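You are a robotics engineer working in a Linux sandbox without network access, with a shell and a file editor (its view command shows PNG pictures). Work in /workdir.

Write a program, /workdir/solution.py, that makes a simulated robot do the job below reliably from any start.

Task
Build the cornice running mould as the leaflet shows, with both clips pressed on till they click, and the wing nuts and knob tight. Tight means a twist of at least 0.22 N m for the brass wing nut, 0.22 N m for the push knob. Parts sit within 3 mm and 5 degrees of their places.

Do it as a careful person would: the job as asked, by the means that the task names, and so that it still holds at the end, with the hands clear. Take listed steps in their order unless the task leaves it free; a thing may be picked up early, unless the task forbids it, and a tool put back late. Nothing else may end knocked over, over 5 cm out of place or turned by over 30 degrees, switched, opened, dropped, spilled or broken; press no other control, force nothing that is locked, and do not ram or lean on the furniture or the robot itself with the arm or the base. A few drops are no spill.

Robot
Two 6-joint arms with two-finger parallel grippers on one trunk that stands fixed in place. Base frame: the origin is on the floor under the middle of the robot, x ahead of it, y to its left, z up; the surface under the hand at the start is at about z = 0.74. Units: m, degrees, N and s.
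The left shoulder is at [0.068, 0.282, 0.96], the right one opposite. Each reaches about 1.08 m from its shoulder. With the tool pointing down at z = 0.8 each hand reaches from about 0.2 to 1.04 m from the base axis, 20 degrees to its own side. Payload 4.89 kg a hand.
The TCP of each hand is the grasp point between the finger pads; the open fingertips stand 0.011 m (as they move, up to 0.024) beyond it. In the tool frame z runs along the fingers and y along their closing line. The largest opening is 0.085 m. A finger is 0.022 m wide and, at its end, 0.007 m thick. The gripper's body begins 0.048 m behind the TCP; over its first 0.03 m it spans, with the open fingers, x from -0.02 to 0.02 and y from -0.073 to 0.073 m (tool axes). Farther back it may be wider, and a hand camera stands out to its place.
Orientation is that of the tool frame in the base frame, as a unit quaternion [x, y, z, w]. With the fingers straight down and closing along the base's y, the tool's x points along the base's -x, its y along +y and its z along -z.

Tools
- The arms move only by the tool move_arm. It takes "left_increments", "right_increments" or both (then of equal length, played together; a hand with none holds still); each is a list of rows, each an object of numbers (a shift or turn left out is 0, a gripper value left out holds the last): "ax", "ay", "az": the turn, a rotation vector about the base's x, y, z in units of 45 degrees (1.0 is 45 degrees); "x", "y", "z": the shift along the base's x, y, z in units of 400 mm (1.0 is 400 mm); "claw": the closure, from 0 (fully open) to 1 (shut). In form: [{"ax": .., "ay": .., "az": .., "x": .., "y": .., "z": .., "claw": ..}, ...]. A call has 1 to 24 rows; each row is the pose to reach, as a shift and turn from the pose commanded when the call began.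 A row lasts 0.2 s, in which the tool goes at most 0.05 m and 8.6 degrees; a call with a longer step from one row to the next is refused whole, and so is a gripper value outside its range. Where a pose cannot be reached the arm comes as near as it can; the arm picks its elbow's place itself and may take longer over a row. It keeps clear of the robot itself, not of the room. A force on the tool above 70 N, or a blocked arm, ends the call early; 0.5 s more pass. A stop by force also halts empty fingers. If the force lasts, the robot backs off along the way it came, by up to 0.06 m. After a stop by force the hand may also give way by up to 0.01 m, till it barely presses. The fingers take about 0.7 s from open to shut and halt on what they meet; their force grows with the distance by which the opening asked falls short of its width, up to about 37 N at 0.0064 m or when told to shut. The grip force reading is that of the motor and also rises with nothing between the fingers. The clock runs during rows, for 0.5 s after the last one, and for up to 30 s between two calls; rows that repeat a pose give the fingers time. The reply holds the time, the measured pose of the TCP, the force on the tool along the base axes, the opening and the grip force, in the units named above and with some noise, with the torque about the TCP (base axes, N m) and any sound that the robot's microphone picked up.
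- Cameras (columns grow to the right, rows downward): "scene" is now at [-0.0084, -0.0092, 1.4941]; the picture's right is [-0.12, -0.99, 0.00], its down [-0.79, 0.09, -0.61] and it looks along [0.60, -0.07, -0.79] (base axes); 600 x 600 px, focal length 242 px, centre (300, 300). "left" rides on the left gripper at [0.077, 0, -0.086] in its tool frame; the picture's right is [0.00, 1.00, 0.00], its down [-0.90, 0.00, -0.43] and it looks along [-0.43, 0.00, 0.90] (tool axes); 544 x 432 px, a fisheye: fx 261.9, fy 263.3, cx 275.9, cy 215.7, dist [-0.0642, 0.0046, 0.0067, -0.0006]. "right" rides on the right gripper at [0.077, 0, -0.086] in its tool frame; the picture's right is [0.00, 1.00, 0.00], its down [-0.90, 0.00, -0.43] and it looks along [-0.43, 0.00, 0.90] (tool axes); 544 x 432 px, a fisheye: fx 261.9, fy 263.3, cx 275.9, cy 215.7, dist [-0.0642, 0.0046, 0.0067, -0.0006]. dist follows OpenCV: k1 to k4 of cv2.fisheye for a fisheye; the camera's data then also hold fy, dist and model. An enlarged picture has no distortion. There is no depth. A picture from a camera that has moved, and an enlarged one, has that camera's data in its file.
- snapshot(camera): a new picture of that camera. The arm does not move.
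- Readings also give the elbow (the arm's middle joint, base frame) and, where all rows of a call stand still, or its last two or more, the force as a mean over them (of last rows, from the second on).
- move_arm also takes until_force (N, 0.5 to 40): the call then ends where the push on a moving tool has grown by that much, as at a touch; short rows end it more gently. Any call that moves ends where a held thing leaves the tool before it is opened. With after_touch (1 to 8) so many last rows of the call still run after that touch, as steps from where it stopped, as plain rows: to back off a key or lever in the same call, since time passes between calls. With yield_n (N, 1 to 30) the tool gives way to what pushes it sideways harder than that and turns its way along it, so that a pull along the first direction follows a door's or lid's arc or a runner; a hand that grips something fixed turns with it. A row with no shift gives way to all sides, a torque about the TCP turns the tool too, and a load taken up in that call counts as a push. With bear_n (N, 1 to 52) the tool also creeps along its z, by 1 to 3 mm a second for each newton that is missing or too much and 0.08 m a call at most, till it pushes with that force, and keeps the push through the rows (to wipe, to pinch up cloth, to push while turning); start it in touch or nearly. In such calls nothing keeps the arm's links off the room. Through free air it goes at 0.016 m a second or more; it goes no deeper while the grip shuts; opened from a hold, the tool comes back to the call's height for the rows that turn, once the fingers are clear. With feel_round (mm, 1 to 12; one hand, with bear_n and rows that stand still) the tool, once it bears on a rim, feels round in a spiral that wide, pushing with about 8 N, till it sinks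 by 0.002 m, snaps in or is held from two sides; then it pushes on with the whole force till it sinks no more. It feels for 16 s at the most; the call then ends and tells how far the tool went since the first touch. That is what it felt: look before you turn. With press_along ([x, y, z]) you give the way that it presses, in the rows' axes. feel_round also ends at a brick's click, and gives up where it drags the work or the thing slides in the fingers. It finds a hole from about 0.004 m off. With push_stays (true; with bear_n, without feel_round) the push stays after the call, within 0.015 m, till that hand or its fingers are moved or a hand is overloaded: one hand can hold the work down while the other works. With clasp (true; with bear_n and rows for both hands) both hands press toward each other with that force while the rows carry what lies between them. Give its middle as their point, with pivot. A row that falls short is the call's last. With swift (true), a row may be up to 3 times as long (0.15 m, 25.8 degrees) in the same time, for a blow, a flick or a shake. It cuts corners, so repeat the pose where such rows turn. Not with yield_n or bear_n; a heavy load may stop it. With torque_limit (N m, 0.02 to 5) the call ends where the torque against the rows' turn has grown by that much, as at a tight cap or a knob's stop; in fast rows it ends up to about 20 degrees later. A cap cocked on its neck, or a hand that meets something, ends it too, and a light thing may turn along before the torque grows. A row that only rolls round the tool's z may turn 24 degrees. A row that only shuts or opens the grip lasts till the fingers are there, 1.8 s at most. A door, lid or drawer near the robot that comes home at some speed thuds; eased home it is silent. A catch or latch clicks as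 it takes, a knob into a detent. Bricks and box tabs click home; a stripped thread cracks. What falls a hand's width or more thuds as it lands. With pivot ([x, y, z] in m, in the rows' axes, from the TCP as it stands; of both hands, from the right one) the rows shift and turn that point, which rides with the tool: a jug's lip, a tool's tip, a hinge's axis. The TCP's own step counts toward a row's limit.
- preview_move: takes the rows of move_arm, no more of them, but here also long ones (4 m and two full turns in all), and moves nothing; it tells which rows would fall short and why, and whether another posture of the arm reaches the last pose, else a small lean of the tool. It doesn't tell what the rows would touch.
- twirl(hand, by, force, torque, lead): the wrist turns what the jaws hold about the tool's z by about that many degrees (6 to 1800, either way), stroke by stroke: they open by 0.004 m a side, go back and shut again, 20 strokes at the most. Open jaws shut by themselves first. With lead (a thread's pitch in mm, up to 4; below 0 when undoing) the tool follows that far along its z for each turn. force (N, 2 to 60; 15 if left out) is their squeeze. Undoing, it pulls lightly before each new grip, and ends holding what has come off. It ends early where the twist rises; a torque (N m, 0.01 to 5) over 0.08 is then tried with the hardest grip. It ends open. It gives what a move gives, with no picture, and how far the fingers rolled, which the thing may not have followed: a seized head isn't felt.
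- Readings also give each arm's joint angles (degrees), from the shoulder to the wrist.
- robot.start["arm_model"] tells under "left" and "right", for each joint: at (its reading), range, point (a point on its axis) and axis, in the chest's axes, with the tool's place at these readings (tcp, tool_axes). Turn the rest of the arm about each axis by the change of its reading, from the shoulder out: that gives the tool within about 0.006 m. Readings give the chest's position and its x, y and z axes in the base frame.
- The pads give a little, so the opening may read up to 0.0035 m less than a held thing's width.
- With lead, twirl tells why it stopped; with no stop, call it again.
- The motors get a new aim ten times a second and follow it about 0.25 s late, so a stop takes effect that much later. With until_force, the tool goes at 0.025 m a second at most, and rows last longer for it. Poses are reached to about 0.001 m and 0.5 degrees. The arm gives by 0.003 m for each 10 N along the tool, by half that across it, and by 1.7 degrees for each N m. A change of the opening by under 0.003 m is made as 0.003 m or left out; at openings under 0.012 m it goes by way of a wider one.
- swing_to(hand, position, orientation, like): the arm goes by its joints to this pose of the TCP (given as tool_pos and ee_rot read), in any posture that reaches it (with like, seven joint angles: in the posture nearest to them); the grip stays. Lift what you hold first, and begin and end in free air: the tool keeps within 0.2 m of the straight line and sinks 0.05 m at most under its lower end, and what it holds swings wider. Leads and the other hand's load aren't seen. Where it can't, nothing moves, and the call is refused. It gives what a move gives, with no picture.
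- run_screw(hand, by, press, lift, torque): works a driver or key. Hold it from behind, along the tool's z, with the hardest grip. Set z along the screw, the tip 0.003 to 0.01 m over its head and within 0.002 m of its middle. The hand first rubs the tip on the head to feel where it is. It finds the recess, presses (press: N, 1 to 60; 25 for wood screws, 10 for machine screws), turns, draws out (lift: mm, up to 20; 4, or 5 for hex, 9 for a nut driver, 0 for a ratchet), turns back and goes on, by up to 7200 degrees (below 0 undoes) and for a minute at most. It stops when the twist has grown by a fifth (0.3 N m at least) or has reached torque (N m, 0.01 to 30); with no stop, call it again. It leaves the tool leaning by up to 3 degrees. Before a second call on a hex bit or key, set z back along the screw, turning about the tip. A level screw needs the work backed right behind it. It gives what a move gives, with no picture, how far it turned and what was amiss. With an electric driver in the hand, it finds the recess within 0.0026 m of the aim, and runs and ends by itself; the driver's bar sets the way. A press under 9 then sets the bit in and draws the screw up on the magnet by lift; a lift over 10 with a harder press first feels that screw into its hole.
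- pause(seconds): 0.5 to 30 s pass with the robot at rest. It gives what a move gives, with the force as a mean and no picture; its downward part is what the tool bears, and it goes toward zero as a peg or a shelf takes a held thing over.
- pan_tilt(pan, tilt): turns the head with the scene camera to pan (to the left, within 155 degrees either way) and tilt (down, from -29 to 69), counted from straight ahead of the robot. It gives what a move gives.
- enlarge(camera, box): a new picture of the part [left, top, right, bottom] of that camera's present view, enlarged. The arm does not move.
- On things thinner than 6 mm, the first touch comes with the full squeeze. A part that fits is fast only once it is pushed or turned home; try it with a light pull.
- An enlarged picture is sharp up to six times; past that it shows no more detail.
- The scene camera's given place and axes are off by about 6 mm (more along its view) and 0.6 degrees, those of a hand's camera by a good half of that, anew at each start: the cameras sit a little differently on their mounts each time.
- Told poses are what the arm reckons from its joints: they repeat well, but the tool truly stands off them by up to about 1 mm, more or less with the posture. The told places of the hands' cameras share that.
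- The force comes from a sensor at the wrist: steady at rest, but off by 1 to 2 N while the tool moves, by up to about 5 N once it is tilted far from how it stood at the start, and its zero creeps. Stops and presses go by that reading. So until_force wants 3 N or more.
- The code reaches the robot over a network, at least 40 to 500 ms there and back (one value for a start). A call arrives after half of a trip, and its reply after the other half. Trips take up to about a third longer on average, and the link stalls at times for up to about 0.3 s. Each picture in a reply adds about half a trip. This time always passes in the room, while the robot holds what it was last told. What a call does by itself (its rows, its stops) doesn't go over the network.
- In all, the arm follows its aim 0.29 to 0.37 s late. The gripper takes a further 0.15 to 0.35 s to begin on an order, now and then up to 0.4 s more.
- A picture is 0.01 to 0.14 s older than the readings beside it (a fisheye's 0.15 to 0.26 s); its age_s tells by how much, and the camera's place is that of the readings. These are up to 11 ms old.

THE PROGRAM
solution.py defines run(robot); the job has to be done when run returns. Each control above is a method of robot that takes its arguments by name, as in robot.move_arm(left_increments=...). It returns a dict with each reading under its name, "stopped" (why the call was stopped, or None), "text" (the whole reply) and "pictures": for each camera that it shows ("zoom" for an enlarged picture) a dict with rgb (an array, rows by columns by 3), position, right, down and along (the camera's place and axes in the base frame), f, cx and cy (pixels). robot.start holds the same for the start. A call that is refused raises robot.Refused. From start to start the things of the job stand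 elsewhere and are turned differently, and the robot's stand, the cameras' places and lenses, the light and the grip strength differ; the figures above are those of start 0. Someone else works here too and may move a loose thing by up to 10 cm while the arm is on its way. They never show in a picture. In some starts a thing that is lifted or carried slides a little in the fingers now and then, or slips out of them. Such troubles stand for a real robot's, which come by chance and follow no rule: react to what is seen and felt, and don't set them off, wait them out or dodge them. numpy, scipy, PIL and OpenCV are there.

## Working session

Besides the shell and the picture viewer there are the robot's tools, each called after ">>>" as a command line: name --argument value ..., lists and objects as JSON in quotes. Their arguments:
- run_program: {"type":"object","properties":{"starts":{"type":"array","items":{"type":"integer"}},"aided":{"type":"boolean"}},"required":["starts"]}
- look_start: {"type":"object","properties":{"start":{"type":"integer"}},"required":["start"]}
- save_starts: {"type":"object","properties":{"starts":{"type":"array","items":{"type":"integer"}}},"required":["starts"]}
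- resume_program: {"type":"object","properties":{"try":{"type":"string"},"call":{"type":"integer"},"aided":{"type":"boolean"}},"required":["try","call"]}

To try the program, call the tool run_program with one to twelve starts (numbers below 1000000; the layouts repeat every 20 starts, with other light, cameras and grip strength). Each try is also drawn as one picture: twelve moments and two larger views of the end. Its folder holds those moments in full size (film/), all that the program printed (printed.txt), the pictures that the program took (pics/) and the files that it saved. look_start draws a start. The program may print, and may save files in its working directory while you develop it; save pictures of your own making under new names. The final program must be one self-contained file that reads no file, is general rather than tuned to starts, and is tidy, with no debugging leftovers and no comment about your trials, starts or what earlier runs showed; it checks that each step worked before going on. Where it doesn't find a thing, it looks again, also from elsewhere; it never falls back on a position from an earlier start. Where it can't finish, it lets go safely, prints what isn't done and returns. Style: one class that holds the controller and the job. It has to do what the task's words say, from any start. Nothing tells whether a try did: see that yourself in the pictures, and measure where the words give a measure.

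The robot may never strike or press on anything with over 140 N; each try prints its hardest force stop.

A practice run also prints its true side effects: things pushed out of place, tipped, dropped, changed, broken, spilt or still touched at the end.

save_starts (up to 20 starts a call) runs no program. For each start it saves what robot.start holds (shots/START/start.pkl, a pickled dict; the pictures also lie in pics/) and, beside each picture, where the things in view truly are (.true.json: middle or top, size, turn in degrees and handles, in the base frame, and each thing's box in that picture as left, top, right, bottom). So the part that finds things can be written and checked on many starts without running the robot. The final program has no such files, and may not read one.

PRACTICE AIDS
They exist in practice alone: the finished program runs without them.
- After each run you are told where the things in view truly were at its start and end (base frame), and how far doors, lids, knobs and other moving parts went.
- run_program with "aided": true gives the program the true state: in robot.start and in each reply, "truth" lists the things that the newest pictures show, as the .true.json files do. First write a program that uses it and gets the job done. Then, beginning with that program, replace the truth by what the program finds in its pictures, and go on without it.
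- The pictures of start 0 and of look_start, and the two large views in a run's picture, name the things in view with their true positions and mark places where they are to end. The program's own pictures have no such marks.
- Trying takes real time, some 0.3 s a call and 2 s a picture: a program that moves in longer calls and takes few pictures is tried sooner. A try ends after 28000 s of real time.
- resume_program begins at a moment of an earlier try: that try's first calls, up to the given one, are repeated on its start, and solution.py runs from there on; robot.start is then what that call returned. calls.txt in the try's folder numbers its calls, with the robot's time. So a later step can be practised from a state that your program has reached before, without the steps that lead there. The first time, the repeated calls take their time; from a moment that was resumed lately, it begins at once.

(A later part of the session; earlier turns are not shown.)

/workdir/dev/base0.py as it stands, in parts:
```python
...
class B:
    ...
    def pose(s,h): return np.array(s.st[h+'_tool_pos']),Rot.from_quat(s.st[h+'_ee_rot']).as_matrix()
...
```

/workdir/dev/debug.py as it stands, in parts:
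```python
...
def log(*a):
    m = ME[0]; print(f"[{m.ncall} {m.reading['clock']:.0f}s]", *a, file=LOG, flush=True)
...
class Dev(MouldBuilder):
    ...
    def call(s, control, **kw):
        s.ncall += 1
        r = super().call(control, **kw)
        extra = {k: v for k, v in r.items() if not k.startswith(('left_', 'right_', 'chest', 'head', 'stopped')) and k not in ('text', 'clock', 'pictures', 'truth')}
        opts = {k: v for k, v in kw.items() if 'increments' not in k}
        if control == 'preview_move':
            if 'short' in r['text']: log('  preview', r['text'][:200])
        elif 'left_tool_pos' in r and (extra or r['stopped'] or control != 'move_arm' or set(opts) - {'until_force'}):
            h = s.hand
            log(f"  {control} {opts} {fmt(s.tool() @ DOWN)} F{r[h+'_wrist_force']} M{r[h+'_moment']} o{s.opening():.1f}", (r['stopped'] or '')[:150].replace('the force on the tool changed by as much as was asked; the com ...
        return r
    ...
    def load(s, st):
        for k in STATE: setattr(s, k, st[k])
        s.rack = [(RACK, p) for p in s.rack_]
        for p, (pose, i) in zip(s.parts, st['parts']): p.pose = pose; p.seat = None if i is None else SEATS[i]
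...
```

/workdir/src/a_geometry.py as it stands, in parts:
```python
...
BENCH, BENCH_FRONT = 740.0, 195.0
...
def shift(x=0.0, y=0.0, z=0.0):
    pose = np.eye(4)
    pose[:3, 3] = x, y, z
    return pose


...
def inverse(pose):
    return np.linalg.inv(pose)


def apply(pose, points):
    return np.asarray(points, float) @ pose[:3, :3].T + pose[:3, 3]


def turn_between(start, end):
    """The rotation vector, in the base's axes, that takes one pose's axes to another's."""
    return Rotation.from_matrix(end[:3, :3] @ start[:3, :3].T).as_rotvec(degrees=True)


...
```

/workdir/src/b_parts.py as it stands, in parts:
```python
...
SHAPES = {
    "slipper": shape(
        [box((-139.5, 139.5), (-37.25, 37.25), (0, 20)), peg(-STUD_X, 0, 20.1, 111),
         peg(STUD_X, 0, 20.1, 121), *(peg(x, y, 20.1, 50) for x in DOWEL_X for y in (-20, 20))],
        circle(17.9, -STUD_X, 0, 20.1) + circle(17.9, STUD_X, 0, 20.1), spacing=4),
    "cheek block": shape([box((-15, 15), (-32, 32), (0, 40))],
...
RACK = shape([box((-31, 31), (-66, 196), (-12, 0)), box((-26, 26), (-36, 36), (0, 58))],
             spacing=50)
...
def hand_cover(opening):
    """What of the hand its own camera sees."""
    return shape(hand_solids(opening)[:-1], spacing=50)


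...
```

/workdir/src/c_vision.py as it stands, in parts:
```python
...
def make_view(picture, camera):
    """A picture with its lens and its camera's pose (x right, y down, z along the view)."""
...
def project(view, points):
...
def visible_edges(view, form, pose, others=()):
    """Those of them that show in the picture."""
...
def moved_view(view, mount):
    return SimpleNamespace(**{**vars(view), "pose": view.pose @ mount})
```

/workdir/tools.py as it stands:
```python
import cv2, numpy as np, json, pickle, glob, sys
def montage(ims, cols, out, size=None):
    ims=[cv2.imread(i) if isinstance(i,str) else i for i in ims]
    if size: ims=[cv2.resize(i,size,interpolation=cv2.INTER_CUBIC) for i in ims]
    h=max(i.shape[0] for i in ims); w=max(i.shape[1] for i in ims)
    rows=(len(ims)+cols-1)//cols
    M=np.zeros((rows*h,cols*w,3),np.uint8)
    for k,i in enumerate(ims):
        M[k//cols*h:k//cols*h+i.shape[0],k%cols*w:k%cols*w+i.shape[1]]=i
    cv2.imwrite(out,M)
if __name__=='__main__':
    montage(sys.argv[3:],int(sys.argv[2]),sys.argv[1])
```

```bash
cd /workdir && grep -v "found\|confirm\|calibrate" runs/010_start4/dev.txt | cut -c1-230 | sed -n '1,22p'; echo ...; sed -n '/STEP red/,$p' runs/010_start4/dev.txt | cut -c1-330 | head -60
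```

```text
[1 1s]   pan_tilt {'pan': 0, 'tilt': 60} (513.0,226.0,316.7 y0.0 l0.3) F[0.1, 0.0, -0.2] M[0.0, 0.01, 0.0] o85.3  
[2 3s]   move_arm {} (560.0,169.8,390.3 y0.0 l0.3) F[-0.5, 0.3, -0.3] M[-0.04, -0.06, 0.0] o85.3  {"left joints allow a turn about the tool's z of": [180.0, -160.0]}
[3 5s]   move_arm {} (560.0,-170.0,389.8 y-0.1 l0.1) F[-0.9, -0.1, 0.0] M[0.01, -0.13, -0.01] o85.3  {"right joints allow a turn about the tool's z of": [160.0, -180.0]}
[8 22s]   move_arm {} (299.7,-720.6,359.8 y-59.7 l0.3) F[0.4, -0.1, 0.5] M[0.03, 0.05, 0.01] o85.3  {"right joints allow a turn about the tool's z of": [180.0, -160.0]}
[9 23s]   move_arm {} (559.9,169.9,390.3 y0.0 l0.3) F[-0.4, -0.3, -0.4] M[0.05, -0.04, 0.0] o85.3  {"left joints allow a turn about the tool's z of": [180.0, -160.0]}
[10 27s]   move_arm {} (355.7,52.5,190.0 y-111.0 l0.2) F[-0.6, 0.1, 0.0] M[-0.02, -0.09, 0.01] o85.3  {"left joints allow a turn about the tool's z of": [90.0, -250.0]}
[12 28s]   move_arm {} (355.8,52.5,190.1 y-110.9 l0.2) F[0.1, -0.2, 0.1] M[0.02, 0.04, 0.01] o85.3  {"left joints allow a turn about the tool's z of": [90.0, -250.0]}
[13 31s]   move_arm {} (318.0,108.5,187.6 y-56.2 l19.8) F[-1.1, -0.7, 0.0] M[0.12, -0.14, 0.08] o85.3  {"left joints allow a turn about the tool's z of": [140.0, -200.0]}
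[15 32s]   move_arm {} (318.0,108.5,187.6 y-56.2 l19.8) F[-1.2, -0.8, 0.0] M[0.13, -0.17, 0.08] o85.3  {"left joints allow a turn about the tool's z of": [140.0, -200.0]}
[16 35s]   move_arm {} (399.3,43.6,164.1 y-11.3 l14.9) F[-0.3, -0.2, -0.1] M[0.03, -0.04, -0.03] o85.3  {"left joints allow a turn about the tool's z of": [190.0, -150.0]}
[18 36s]   move_arm {} (399.3,43.6,164.2 y-11.4 l14.8) F[-0.1, -0.1, 0.3] M[0.01, -0.02, -0.02] o85.3  {"left joints allow a turn about the tool's z of": [190.0, -150.0]}
[19 39s]   move_arm {} (356.6,51.4,159.8 y43.8 l0.2) F[-0.1, -0.6, -0.2] M[0.08, -0.02, 0.0] o85.3  {"left joints allow a turn about the tool's z of": [250.0, -90.0]}
[21 45s]   move_arm {} (300.0,719.7,359.8 y60.1 l0.2) F[0.0, -0.4, -0.3] M[0.06, 0.0, 0.01] o85.3  {"left joints allow a turn about the tool's z of": [160.0, -180.0]}
[22 46s]   move_arm {} (300.0,-720.5,359.9 y-59.7 l0.3) F[-0.2, 0.3, -0.2] M[-0.04, -0.04, 0.0] o85.3  {"right joints allow a turn about the tool's z of": [180.0, -160.0]}
[23 51s]   move_arm {} (379.6,40.4,200.0 y-33.2 l0.6) F[0.2, 0.0, -0.8] M[0.01, 0.0, 0.01] o85.3  {"right joints allow a turn about the tool's z of": [100.0, -250.0]}
[24 52s]   move_arm {} (364.8,53.3,190.0 y-32.9 l0.1) F[0.0, -0.3, 0.3] M[0.06, 0.01, 0.01] o85.3  {"right joints allow a turn about the tool's z of": [90.0, -250.0]}
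[26 54s]   move_arm {} (364.9,53.2,190.1 y-32.9 l0.1) F[0.4, -0.3, 0.3] M[0.05, 0.05, 0.02] o85.3  {"right joints allow a turn about the tool's z of": [90.0, -250.0]}
[27 56s]   move_arm {} (301.9,27.8,188.0 y22.1 l19.9) F[0.8, 0.1, 0.0] M[0.0, 0.11, -0.01] o85.3  {"right joints allow a turn about the tool's z of": [140.0, -200.0]}
[29 57s]   move_arm {} (301.9,27.8,188.0 y22.1 l19.9) F[0.3, 0.5, 0.2] M[-0.05, 0.05, -0.04] o85.3  {"right joints allow a turn about the tool's z of": [140.0, -200.0]}
[30 60s]   move_arm {} (382.3,94.3,163.8 y67.4 l15.0) F[-0.1, 0.0, -0.1] M[0.0, 0.0, 0.03] o85.3  {"right joints allow a turn about the tool's z of": [190.0, -150.0]}
[32 61s]   move_arm {} (382.2,94.3,164.0 y67.4 l14.9) F[-0.2, -0.1, -0.5] M[0.01, 0.0, 0.03] o85.3  {"right joints allow a turn about the tool's z of": [190.0, -150.0]}
[33 64s]   move_arm {} (365.4,53.4,160.0 y122.1 l0.3) F[0.2, 0.6, -0.1] M[-0.07, 0.03, 0.0] o85.3  {"right joints allow a turn about the tool's z of": [250.0, -90.0]}
...
[95 170s] STEP red side's cheek block
[97 170s]  plan cheek block (249.2,-119.2,0.0 y89.4 l0.0) -> left c1.5 w30 o52 (249.2,-119.2,41.7 y-0.6 l0.0) (365.6,75.5,61.8 y-1.7 l0.0)
[98 172s]   move_arm {} (501.6,-209.2,68.0 y-90.0 l0.2) F[-0.6, -0.6, -1.1] M[0.09, -0.09, 0.0] o46.0  {"left joints allow a turn about the tool's z of": [130.0, -220.0]}
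[99 175s]   move_arm {} (249.2,-118.9,152.0 y-36.0 l0.2) F[0.1, -1.0, -0.9] M[0.15, 0.01, 0.01] o52.0  {"left joints allow a turn about the tool's z of": [190.0, -150.0]}
[101 176s]   move_arm {} (249.3,-119.0,151.9 y-36.0 l0.2) F[0.1, -0.8, -0.3] M[0.11, 0.01, 0.01] o52.0  {"left joints allow a turn about the tool's z of": [190.0, -150.0]}
[102 178s]   move_arm {} (249.4,-119.1,96.1 y-0.5 l0.4) F[-0.3, 0.0, 0.1] M[0.01, -0.04, 0.02] o52.0  {"left joints allow a turn about the tool's z of": [230.0, -110.0]}
[103 178s]    fit#33 measure cheek block s0.82/0.77 n359 d[ 0.2 -0.3 -2.8] r[0.1 0.1 0.6]
[103 178s]    fit#34 measure cheek block s0.81/0.77 n359 d[ 0. -0. -0.] r[-0. -0.  0.]
[103 178s]    fit#35 measure cheek block s0.76/0.72 n357 d[-0.8  0.2 -0.5] r[ 0.  0. -0.]
[103 178s]    fit#36 confirm knob s0.69/0.69 n163 d[-0.4  1.4  0.1] r[-0. -0.  0.]
[103 178s]    fit#37 confirm wing nut s0.78/0.76 n334 d[-1.6 -0.9 -0.3] r[-0.  -0.   0.4]
[104 179s]   move_arm {} (249.4,-119.1,96.2 y-0.1 l0.4) F[-0.1, 0.2, -0.1] M[-0.02, -0.01, 0.02] o52.0  {"left joints allow a turn about the tool's z of": [230.0, -110.0]}
[105 183s]   move_arm {'until_force': 5} (249.8,-119.7,39.1 y-0.1 l0.3) F[-0.5, -0.4, 0.4] M[0.05, -0.07, 0.02] o52.0  {"left joints allow a turn about the tool's z of": [230.0, -110.0]}
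[106 185s]   move_arm {} (249.8,-119.7,39.1 y-0.1 l0.3) F[-0.1, 0.0, 0.6] M[-0.01, -0.03, 0.02] o29.9  {"left joints allow a turn about the tool's z of": [230.0, -110.0]}
[107 187s]   move_arm {'until_force': 20} (249.7,-119.4,53.3 y-0.1 l0.3) F[-0.8, -0.2, -0.6] M[0.02, -0.11, 0.01] o29.9  {"left joints allow a turn about the tool's z of": [230.0, -110.0]}
[107 187s]  take cheek block True o29.9
[108 191s]   move_arm {} (365.7,75.2,116.9 y-1.5 l0.2) F[-0.5, -1.1, -1.3] M[0.15, -0.07, 0.01] o29.9  {"left joints allow a turn about the tool's z of": [200.0, -140.0]}
[109 192s]   move_arm {'until_force': 5} (365.7,75.2,116.8 y-1.5 l0.3) F[-0.2, -1.2, -1.4] M[0.17, -0.03, 0.02] o29.9  {"left joints allow a turn about the tool's z of": [200.0, -140.0]}
[111 192s]    fit#38 confirm slipper s0.85/0.84 n905 d[ 0.2 -0.6 -1.5] r[0.  0.1 0.6]
[111 192s]    fit#39 watch_hold cheek block s0.28/0.28 n268 d[-0.8 -0.  -0.1] r[-0.   0.1 -0. ]
[111 192s]    fit#40 watch_hold cheek block s0.30/0.26 n266 d[1.1 0.1 2.3] r[-0.  -5.5  0.1]
[111 192s]    fit#41 watch_hold cheek block s0.37/0.34 n266 d[-0.6  0.1  2.4] r[0.1 0.5 0.1]
[112 194s]   move_arm {'until_force': 5} (368.9,74.7,120.2 y-1.1 l5.2) F[-0.7, -0.1, -1.0] M[0.01, -0.1, -0.01] o29.9  {"left joints allow a turn about the tool's z of": [200.0, -140.0]}
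[114 194s]    fit#42 confirm slipper s0.82/0.80 n832 d[-0.   0.2 -0.1] r[ 0.   0.  -0.1]
[114 194s]    fit#43 watch_hold cheek block s0.39/0.35 n266 d[-0.3  0.1  0. ] r[0.1 0.  0. ]
[114 194s]    fit#44 watch_hold cheek block s0.39/0.35 n268 d[-0.6  0.   0.8] r[0.1 0.1 0. ]
[114 194s]    fit#45 watch_hold cheek block s0.40/0.37 n270 d[-0.1  0.   1.2] r[ 0.1  0.7 -0. ]
[115 195s]   move_arm {} (368.7,74.5,120.0 y-1.1 l5.2) F[-0.6, -0.3, -0.9] M[0.04, -0.08, 0.0] o29.9  {"left joints allow a turn about the tool's z of": [200.0, -140.0]}
[115 195s]  line_up (55,) err [ 0.1 -0.2  0.1]
[116 197s]   move_arm {'until_force': 5} (368.8,74.8,104.8 y-1.1 l5.2) F[-0.2, -1.0, 0.6] M[0.09, -0.11, -0.01] o29.9 stopped in row 6 (left hand): touch {"left joints allow a turn about the tool's z of": [200.0, -140.0]}
[116 197s] !! line_up the red side's cheek block met something on its way
[117 201s]   move_arm {} (252.3,-119.5,68.0 y-0.1 l4.8) F[-0.1, 0.0, 0.0] M[0.0, 0.0, 0.01] o29.9  {"left joints allow a turn about the tool's z of": [230.0, -120.0]}
[118 201s]    fit#46 watch_hold cheek block s0.44/0.44 n133 d[0.1 0.  0. ] r[0.  0.  0.1]
[118 201s]    fit#47 watch_hold cheek block s0.44/0.44 n133 d[0.  0.  0.4] r[0.  0.3 0.1]
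[118 201s]    fit#48 watch_hold cheek block s0.44/0.44 n134 d[0.1 0.  0. ] r[0.  0.2 0. ]
[119 203s]   move_arm {} (252.3,-119.5,67.9 y0.4 l4.8) F[-0.6, -0.5, -0.3] M[0.06, -0.09, 0.0] o29.9  {"left joints allow a turn about the tool's z of": [230.0, -120.0]}
[120 205s]   move_arm {'until_force': 4} (252.5,-119.6,54.8 y0.3 l4.7) F[-0.6, 0.0, 1.0] M[-0.05, -0.14, 0.0] o29.9 stopped in row 5 (left hand): touch {"left joints allow a turn about the tool's z of": [230.0, -120.0]}
[121 206s]   move_arm {} (252.6,-119.5,54.8 y0.4 l5.3) F[0.0, -0.4, 0.0] M[0.04, 0.0, -0.01] o52.0  {"left joints allow a turn about the tool's z of": [230.0, -120.0]}
[121 206s]  put_down (249.4,-119.4,-2.8 y-90.0 l0.1)
[122 207s]   move_arm {} (252.6,-119.5,54.8 y0.4 l5.3) F[-0.5, -0.3, 0.2] M[0.04, -0.07, 0.01] o61.9  {"left joints allow a turn about the tool's z of": [230.0, -120.0]}
[123 209s]   move_arm {} (252.5,-119.6,124.8 y0.4 l5.3) F[-0.6, -0.1, -0.6] M[0.01, -0.07, 0.0] o61.9  {"left joints allow a turn about the tool's z of": [230.0, -120.0]}
[123 209s] STEP red side's cheek block
[125 209s]  plan cheek block (249.7,-119.3,8.3 y-89.9 l0.2) -> left c1.5 w30 o52 (249.6,-119.3,50.1 y0.1 l0.2) (365.6,75.1,60.2 y-1.3 l0.1)
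[126 210s]   move_arm {} (252.5,-119.5,130.0 y0.4 l5.3) F[-0.3, 0.2, -0.8] M[-0.02, -0.04, -0.01] o61.9  {"left joints allow a turn about the tool's z of": [230.0, -120.0]}
[127 212s]   move_arm {} (249.5,-119.7,160.0 y-34.9 l0.5) F[-0.6, 0.3, -0.8] M[-0.05, -0.08, 0.0] o52.0  {"left joints allow a turn about the tool's z of": [190.0, -150.0]}
[129 214s]   move_arm {} (249.5,-119.7,159.9 y-34.9 l0.5) F[-0.5, 0.2, -0.9] M[-0.04, -0.07, 0.0] o52.0  {"left joints allow a turn about the tool's z of": [190.0, -150.0]}
[130 216s]   move_arm {} (249.3,-119.6,105.1 y-0.0 l0.5) F[-0.2, -0.2, -0.1] M[0.02, -0.03, 0.02] o52.0  {"left joints allow a turn about the tool's z of": [230.0, -110.0]}
[131 216s]    fit#49 measure cheek block s0.83/0.80 n347 d[  1.2   0.  -11.1] r[ 0.1 -0.2  0.7]
[131 216s]    fit#50 measure cheek block s0.83/0.80 n342 d[ 0.1 -0.  -0.1] r[-0. -0. -0.]
[131 216s]    fit#51 measure cheek block s0.77/0.72 n335 d[-0.8  0.2 -0.6] r[ 0.  -0.   0.1]
[131 216s]    fit#52 confirm knob s0.69/0.69 n167 d[-0.1  0.2  0.1] r[ 0.  -0.  -0.6]
[131 216s]    fit#53 confirm wing nut s0.80/0.80 n334 d[-0.   0.2 -0.2] r[-0.  -0.   0.1]
[131 216s]  take cheek block False o52.0
[133 216s]  plan cheek block (251.1,-119.2,-2.9 y-89.2 l0.5) -> left c1.6 w30 o52 (250.7,-119.3,38.8 y0.8 l0.5) (365.6,75.1,60.2 y-1.3 l0.1)
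[134 217s]   move_arm {} (249.2,-119.2,111.6 y-0.0 l0.5) F[-0.1, 0.2, -0.8] M[-0.04, -0.01, 0.01] o52.0  {"left joints allow a turn about the tool's z of": [230.0, -110.0]}
[135 220s]   move_arm {} (250.6,-119.7,149.0 y-34.1 l0.5) F[-0.4, 0.3, -0.9] M[-0.06, -0.06, 0.0] o52.0  {"left joints allow a turn about the tool's z of": [190.0, -150.0]}
[137 221s]   move_arm {} (250.6,-119.6,149.0 y-34.1 l0.5) F[-0.5, 0.5, -1.1] M[-0.08, -0.07, 0.01] o52.0  {"left joints allow a turn about the tool's z of": [190.0, -150.0]}
[138 223s]   move_arm {} (251.0,-118.9,93.5 y0.8 l0.4) F[-0.5, 0.3, -0.3] M[-0.05, -0.08, 0.02] o52.0  {"left joints allow a turn about the tool's z of": [230.0, -110.0]}
[139 223s]    fit#54 measure cheek block s0.80/0.76 n359 d[ 0.1 -0.1 -0. ] r[0.2 0.2 0.1]
[139 223s]    fit#55 measure cheek block s0.80/0.76 n359 d[-0. -0.  0.] r[-0.  0. -0.]
```

```bash
cd /workdir && sed -i "s/k.startswith(('left_', 'right_', 'chest', 'head', 'stopped'))/k.startswith(('left_', 'right_', 'chest', 'head', 'stopped', 'left joints', 'right joints'))/" dev/debug.py && cat >> dev/lib.py <<'E'
def form_of(n): return RACK if n=='rack' else SHAPES[n]
class Run:
    def __init__(s,name):
        s.dir=sorted(glob.glob(f'/workdir/runs/*{name}'))[-1]; s.V,s.F=pickle.load(open(s.dir+'/log.pkl','rb'))
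    def view(s,i,pose=None):
        pic,cam,tool,op,p,call=s.V[i]; v=make_view(dict(pic,rgb=cv2.imdecode(pic['rgb'],1)),cam); v.pose=p if pose is None else pose; v.tool=tool; v.call=call; v.id=i; v.opening=op
        if tool is not None: v.covers=[(hand_cover(round(op)),tool)]
        return v
    def fit(s,k):
        f=SimpleNamespace(**s.F[k]); f.views=[s.view(*a) for a in f.views]; f.form=SHAPES[f.name]; f.others=[(form_of(n),p) for n,p in f.others]; return f
    def show(s,k,which=-1,size=500,gamma=.6,start=True):
        f=s.fit(k); v=moved_view(f.views[which],f.mount)
        return overlay(v,f.form,[(f.start,(0,0,255))]*start+[(f.pose,(0,255,0))],f.others,size,gamma,f'#{k}')
def overlay(v,form,poses,others=(),size=500,gamma=.6,text=''):
    u=project(v,apply(poses[-1][0],form.corners)).clip(0,544); c=(u.min(0)+u.max(0))/2; w=np.ptp(u,axis=0).max()*1.15+30; k=size/w
    M=np.array([[k,0,size/2-k*c[0]],[0,k,size/2-k*c[1]]])
    im=cv2.warpAffine((255*(v.rgb[...,::-1].clip(0,255)/255)**gamma).astype('u1'),M,(size,size),flags=cv2.INTER_CUBIC)
    for p,col in poses:
        e=visible_edges(v,form,p,others)
        for x,y in np.round(project(v,apply(p,e[:,0]))*k+M[:,2]).astype(int):
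            if 0<=x<size and 0<=y<size: im[y:y+2,x:x+2]=col
    cv2.putText(im,text,(4,18),0,.6,(0,255,255),1); return im
E
cat > dev/sf.py <<'E'
exec(open('/workdir/dev/lib.py').read())
ims=[]
for a in sys.argv[1:]:
    if 'start' in a: R=Run(a)
    elif a[0]=='v': ims.append(cv2.resize((255*(R.view(int(a[1:])).rgb[...,::-1].clip(0,255)/255)**.7).astype('u1'),(440,440)))
    else: k,_,w=a.partition(':'); ims.append(R.show(int(k),int(w or -1),440))
montage(ims,min(4,len(ims)),'/workdir/tmp/a.png')
E
grep "calibrate\|mount\|found\|survey" runs/010_start4/dev.txt | cut -c1-150; grep '!!' runs/010_start4/dev.txt | cut -c1-300; python3 dev/sf.py 010_start4 39:0 39 41 35
```

```text
[20 39s]    fit#0 calibrate slipper s0.82/0.79 n2402 d[ 8.6  1.7 -0.5] r[0.  0.  0.1]
[20 39s]    fit#1 calibrate slipper s0.82/0.78 n2404 d[-0.   0.  -0.3] r[0.  0.  0.2]
[20 39s]    fit#2 calibrate slipper s0.83/0.78 n2406 d[-0.   0.  -0.2] r[0.  0.  0.1]
[34 64s]    fit#3 calibrate slipper s0.84/0.81 n2343 d[0.2 0.5 0.5] r[ 0.   0.  -0.5]
[34 64s]    fit#4 calibrate slipper s0.84/0.82 n2343 d[-0.   0.   0.3] r[ 0.  0. -0.]
[34 64s]    fit#5 calibrate slipper s0.84/0.82 n2341 d[-0.   0.   0.2] r[ 0.  0. -0.]
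[40 74s]    fit#6 survey slipper s0.91/0.91 n1198 d[0. 0. 0.] r[0. 0. 0.]
[40 74s]   found slipper (365.0,54.1,0.0 y-91.7 l0.0)
[40 74s]   found stock (370.1,260.9,12.0 y-89.9 l0.0)
[40 74s]   found packing piece (369.4,380.6,12.0 y90.1 l0.0)
[40 74s]   found zinc profile (369.8,320.6,12.0 y-89.9 l0.0)
[40 74s]   found brace (583.5,-92.9,0.0 y78.4 l0.0)
[40 74s]   found brace (474.6,-93.5,0.0 y91.5 l0.0)
[40 74s]   found cheek block (249.2,-119.2,0.0 y89.4 l0.0)
[40 74s]   found cheek block (293.3,-263.3,0.0 y78.9 l0.0)
[40 74s]   found red pillar (413.8,-241.5,0.0 y0.6 l0.0)
[40 74s]   found green pillar (593.2,38.3,0.0 y-1.3 l0.0)
[40 74s]   found knob (359.1,-190.8,0.0 y-3.9 l0.0)
[40 74s]   found clip (528.8,37.7,0.0 y64.0 l0.0)
[40 74s]   found clip (528.2,110.3,0.0 y81.6 l0.0)
[40 74s]   found wing nut (232.9,-22.9,0.0 y-64.0 l0.0)
[40 74s]   found wing nut (270.6,65.0,0.0 y178.1 l0.0)
[40 74s]   mount left [-3.2  2.6 -2.2] [ 0.   0.5 -0.4]
[40 74s]   mount right [ 1.8 -0.1 -4.7] [ 0.2 -0.1  0. ]
[40 74s]   mount scene [0.4 0.5 5.8] [ 0.6 -0.2  0.2]
[116 197s] !! line_up the red side's cheek block met something on its way
[162 256s] !! follow the arm did not get through (311.6,-235.6,145.4 y-60.3 l0.7) , 0.0005], [-0.0005, -0.0005, 1.0]]
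[168 261s] !! follow the arm did not get through (301.2,-252.9,186.7 y-63.8 l0.4) about the tool's z of: [140.0, 0.0]
[174 265s] !! follow the arm did not get through (301.3,-253.2,188.5 y-63.9 l0.5) nts allow a turn about the tool's z of: [140.0, 0.0]Traceback (most recent call last):
  File "/workdir/dev/sf.py", line 1, in <module>
    exec(open('/workdir/dev/lib.py').read())
    ~~~~^^^^^^^^^^^^^^^^^^^^^^^^^^^^^^^^^^^^
  File "<string>", line 2, in <module>
  File "/workdir/src/g_looking.py", line 4
    def things(self, *without):
IndentationError: unexpected indent
```

View /workdir/tmp/a.png

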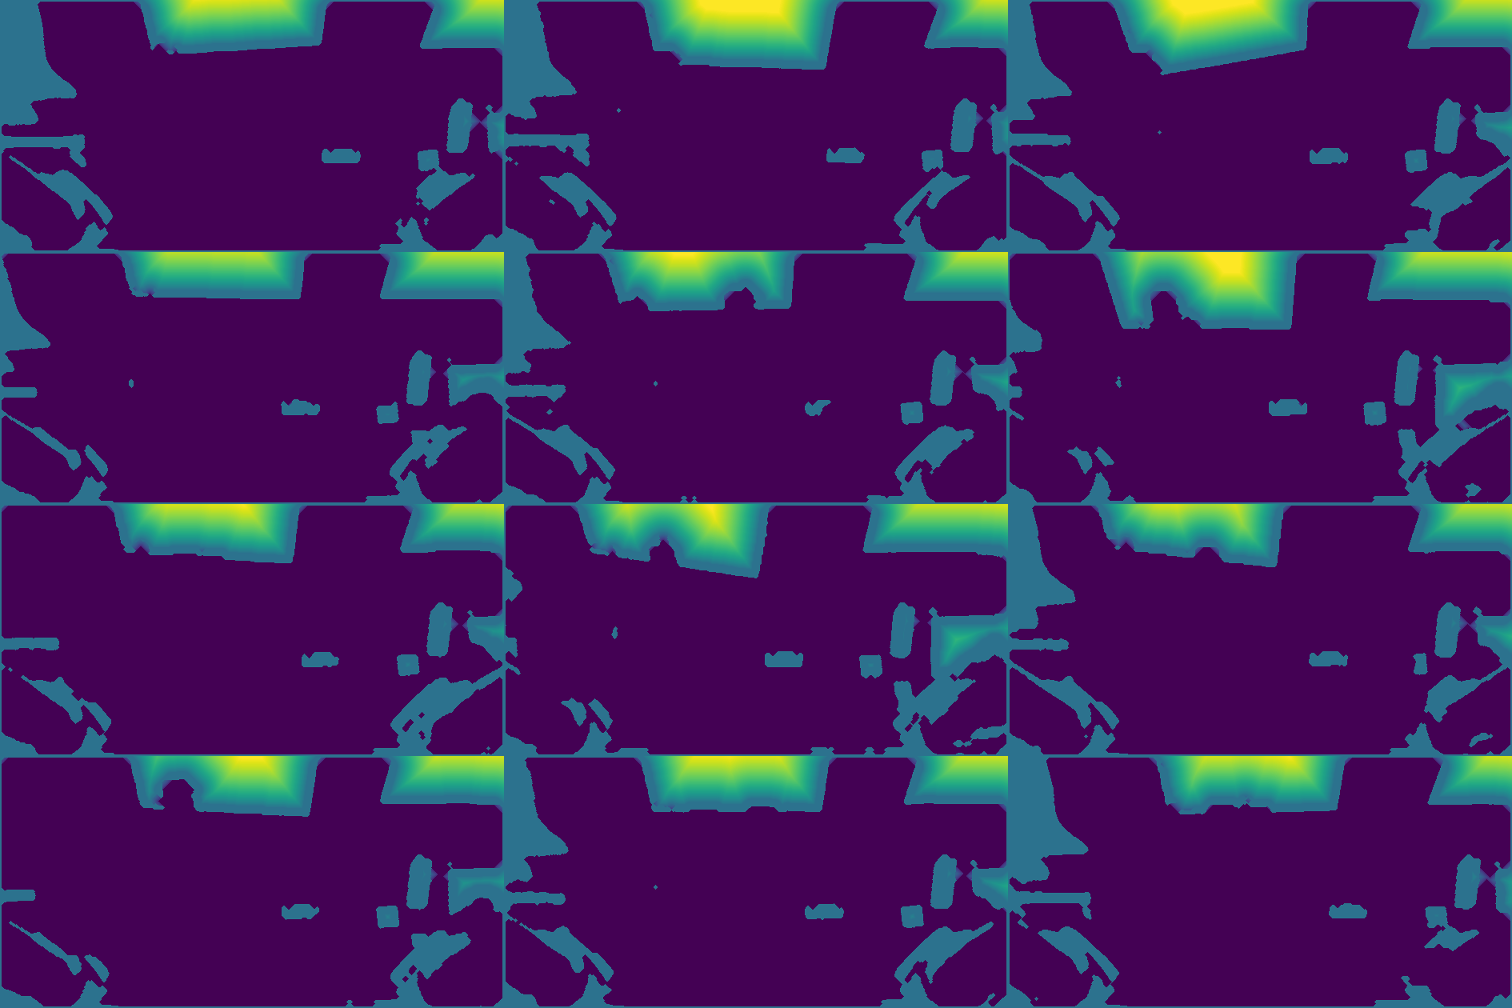

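```bash
cd /workdir && sed -i "2s|.*|exec(compile(''.join(open(_f).read() for _f in sorted(glob.glob('/workdir/src/[a-z]_*.py'))),'/workdir/solution.py','exec'))|" dev/lib.py && python3 dev/sf.py 010_start4 39:0 39 41 35; sed -n '/STEP green/,$p' runs/010_start4/dev.txt | sed 's/{"[lr].*//' | cut -c1-250 | head -9;  grep "measure" runs/010_start4/dev.txt | head -9 | cut -c1-120
```

```text
[158 252s] STEP green side's cheek block
[160 252s]  plan cheek block (293.3,-263.3,0.0 y78.9 l0.0) -> left c2.7 w64 o85 (293.3,-263.3,35.8 y-101.1 l0.0) (364.4,21.0,54.3 y-91.0 l0.2)
[161 254s]   move_arm {} (365.8,74.7,112.5 y-1.8 l0.1) F[-0.8, -0.3, -0.7] M[0.04, -0.11, 0.0] o52.0  
[162 256s]   move_arm {} (311.6,-235.6,145.4 y-60.3 l0.7) F[-0.7, 0.0, -0.3] M[-0.02, -0.08, 0.01] o85.3 stopped in row 10 (left hand): the arm was blocked (arm near the other arm); the commanded pose is now the measured one 
[162 256s] !! follow the arm did not get through (311.6,-235.6,145.4 y-60.3 l0.7) , 0.0005], [-0.0005, -0.0005, 1.0]]
head pan, tilt: [-0.1, 60.0]
stops so far: 1
stopped in row 10 (left hand): the arm was blocked (arm near the other arm); the commanded pose is now the measured one
[163 257s]   move_arm {} (313.2,-234.4,145.6 y-60.0 l0.7) F[-0.5, -0.4, -0.6] M[0.06, -0.06, 0.01] o85.3  
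[49 100s]    fit#7 measure clip s0.70/0.67 n262 d[ 0.1 -1.1 -1.9] r[ 0.3 -0.2  1.5]
[49 100s]    fit#8 measure clip s0.69/0.67 n262 d[ 0.  0. -0.] r[ 0.  -0.1  0.1]
[49 100s]    fit#9 measure clip s0.68/0.64 n262 d[-0.5  0.3 -0.2] r[0.  0.  0.4]
[67 125s]    fit#17 measure clip s0.75/0.72 n262 d[ 1.1  0.4 -0.8] r[ 0.2 -1.  -0.1]
[67 125s]    fit#18 measure clip s0.75/0.72 n262 d[ 0.  0. -0.] r[ 0.  -0.1 -0. ]
[67 125s]    fit#19 measure clip s0.75/0.72 n262 d[-0.5  0.1 -0.2] r[ 0.  -0.   0.2]
[85 153s]    fit#25 measure brace s0.89/0.86 n343 d[-1.6  0.4 -2.3] r[-0.5  3.2 -0.1]
[85 153s]    fit#26 measure brace s0.89/0.86 n343 d[-0. -0.  0.] r[0.  0.2 0. ]
[85 153s]    fit#27 measure brace s0.80/0.74 n341 d[-0.  -0.2 -0.6] r[0.  0.  0.1]
```

View /workdir/tmp/a.png

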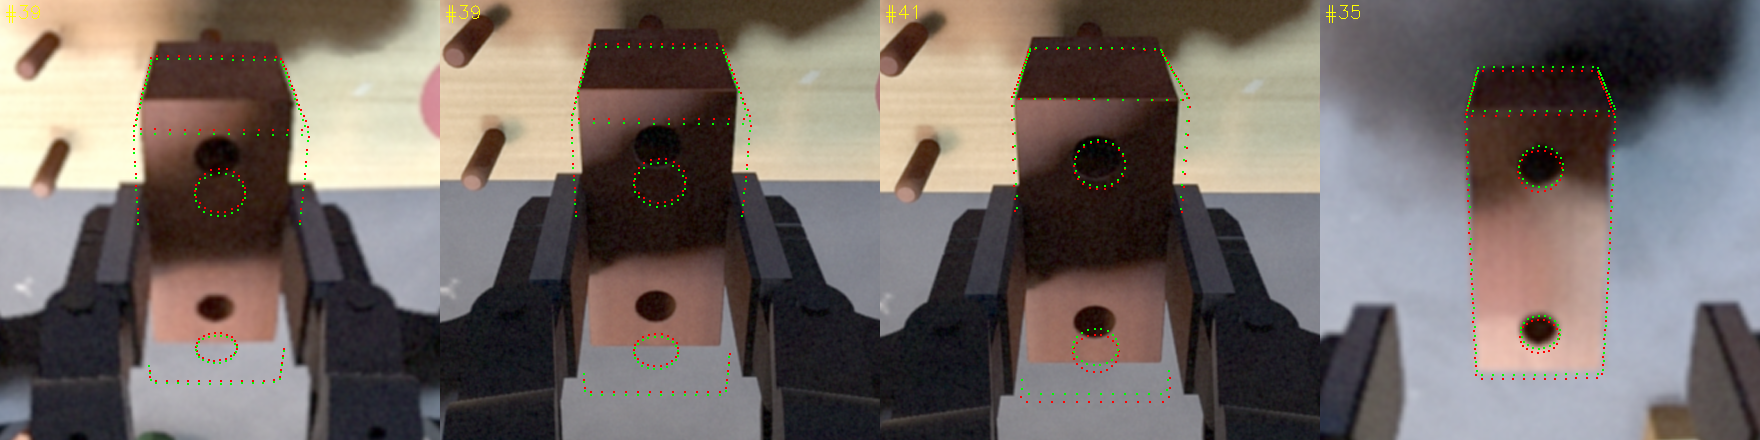

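```bash
cd /workdir && cat > dev/t7.py <<'E'
exec(open('/workdir/dev/lib.py').read())
R=Run('010_start4'); f=R.fit(0); I=np.eye(4)
def cal(ids,zp=0.):
    vs=[f.views[i] for i in ids]; m=I; p=R.fit(2).pose.copy(); p[2,3]=BENCH
    for reach in (10,4,2):
        r=fit([moved_view(v,m) for v in vs],[(f.form,I)],p,(20,20,zp,0,0,4),reach=reach,mount_play=(5,5,6,.6,.6,.6)); m=m@r.mount; p=r.pose
    return m,p,r
for ids in ((0,1,2,3),(0,3),(1,2)):
    m,p,r=cal(ids); v=f.views[0]; c=inverse(v.tool)@v.told@m
    print(ids,'s%.2f'%r.support,'cam in tool',c[:3,3],turn_between(inverse(v.tool)@v.told,c))
    for v in f.views:
        q=fit([moved_view(v,m)],[(f.form,I)],p,(5,5,5,2,2,2)); print('    view',(q.pose-p)[:3,3],turn_between(p,q.pose),'%.2f'%q.support)
    for k in (33,7,17,25):
        g=R.fit(k); vs=[moved_view(SimpleNamespace(**{**vars(v),'pose':v.told}),m) for v in g.views]
        q=fit(vs,[(g.form,I)],g.pose,(5,5,5,.1,.1,3),g.others); 
        print('   ',g.name,'z %.1f'%(q.pose[2,3]-BENCH),'single',[round(fit([v],[(g.form,I)],g.pose,(5,5,5,.1,.1,3),g.others).pose[2,3]-BENCH,1) for v in vs],end='')
    g=R.fit(39); vs=[moved_view(SimpleNamespace(**{**vars(v),'pose':v.told}),m) for v in g.views]
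    q=fit(vs,[(g.form,I)],shift(z=-11)@g.start,(5,3,5,1,3,2),g.others,4,g.frame); q=fit(vs,[(g.form,I)],q.pose,(5,3,5,1,3,2),g.others,2,g.frame)
    print('\n    held',apply(inverse(vs[0].tool)@q.pose,g.form.middle),turn_between(g.start,q.pose),'%.2f'%q.support)
E
python3 dev/t7.py 2>&1 | sed 's/np.float64//g'
```

```text
(0, 1, 2, 3) s0.81 cam in tool [ 75.86  -2.93 -89.92] [-0.35 -0.05 -0.47]
    view [ 0.06 -0.12 -0.13] [-0.18  0.08  0.04] 0.84
    view [-0.28 -0.05 -0.55] [-0.15 -0.05 -0.04] 0.85
    view [ 0.24 -0.19  0.03] [ 0.21 -0.06  0.02] 0.84
    view [-0.11  0.16 -0.14] [0.31 0.08 0.04] 0.79
    cheek block z -2.1 single [(-2.5), (-1.5)]    clip z -1.3 single [(-2.2), (2.1)]    clip z -0.6 single [(-0.0), (1.8)]    brace z -1.9 single [(-1.8), (-1.9)]
    held [ 0.07  0.22 34.19] [ 0.72 -0.64  0.48] 0.88
(0, 3) s0.82 cam in tool [ 74.98  -1.88 -90.38] [-0.24  0.16  0.04]
    view [-0.05  0.01  0.04] [0.05 0.1  0.01] 0.84
    view [-0.58 -0.02 -0.42] [ 0.07 -0.05 -0.09] 0.85
    view [ 0.18 -0.37  0.17] [0.02 0.19 0.03] 0.84
    view [-0.04  0.01 -0.03] [0.08 0.1  0.01] 0.79
    cheek block z -1.5 single [(-2.4), (-1.3)]    clip z -0.6 single [(-2.0), (2.3)]    clip z 0.1 single [(0.0), (1.9)]    brace z -1.9 single [(-1.7), (-2.0)]
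    held [-0.37  0.37 34.02] [ 0.61 -0.42 -0.03] 0.88
(1, 2) s0.85 cam in tool [ 76.14  -0.9  -90.07] [-0.27 -0.06 -0.06]
    view [ 0.88 -1.29  0.02] [-0.17  0.14  0.01] 0.84
    view [ 0.21 -0.19 -0.45] [-0.12 -0.15 -0.08] 0.85
    view [0.02 0.   0.24] [ 0.04 -0.04  0.02] 0.84
    view [-1.32 -0.09  0.  ] [0.3  0.01 0.03] 0.80
    cheek block z -2.5 single [(-2.4), (-1.4)]    clip z -2.0 single [(-2.1), (2.2)]    clip z -1.1 single [(-0.0), (1.9)]    brace z -2.4 single [(-1.7), (-1.7)]
    held [ 0.29  1.53 34.05] [ 0.63 -0.65  0.03] 0.87
```

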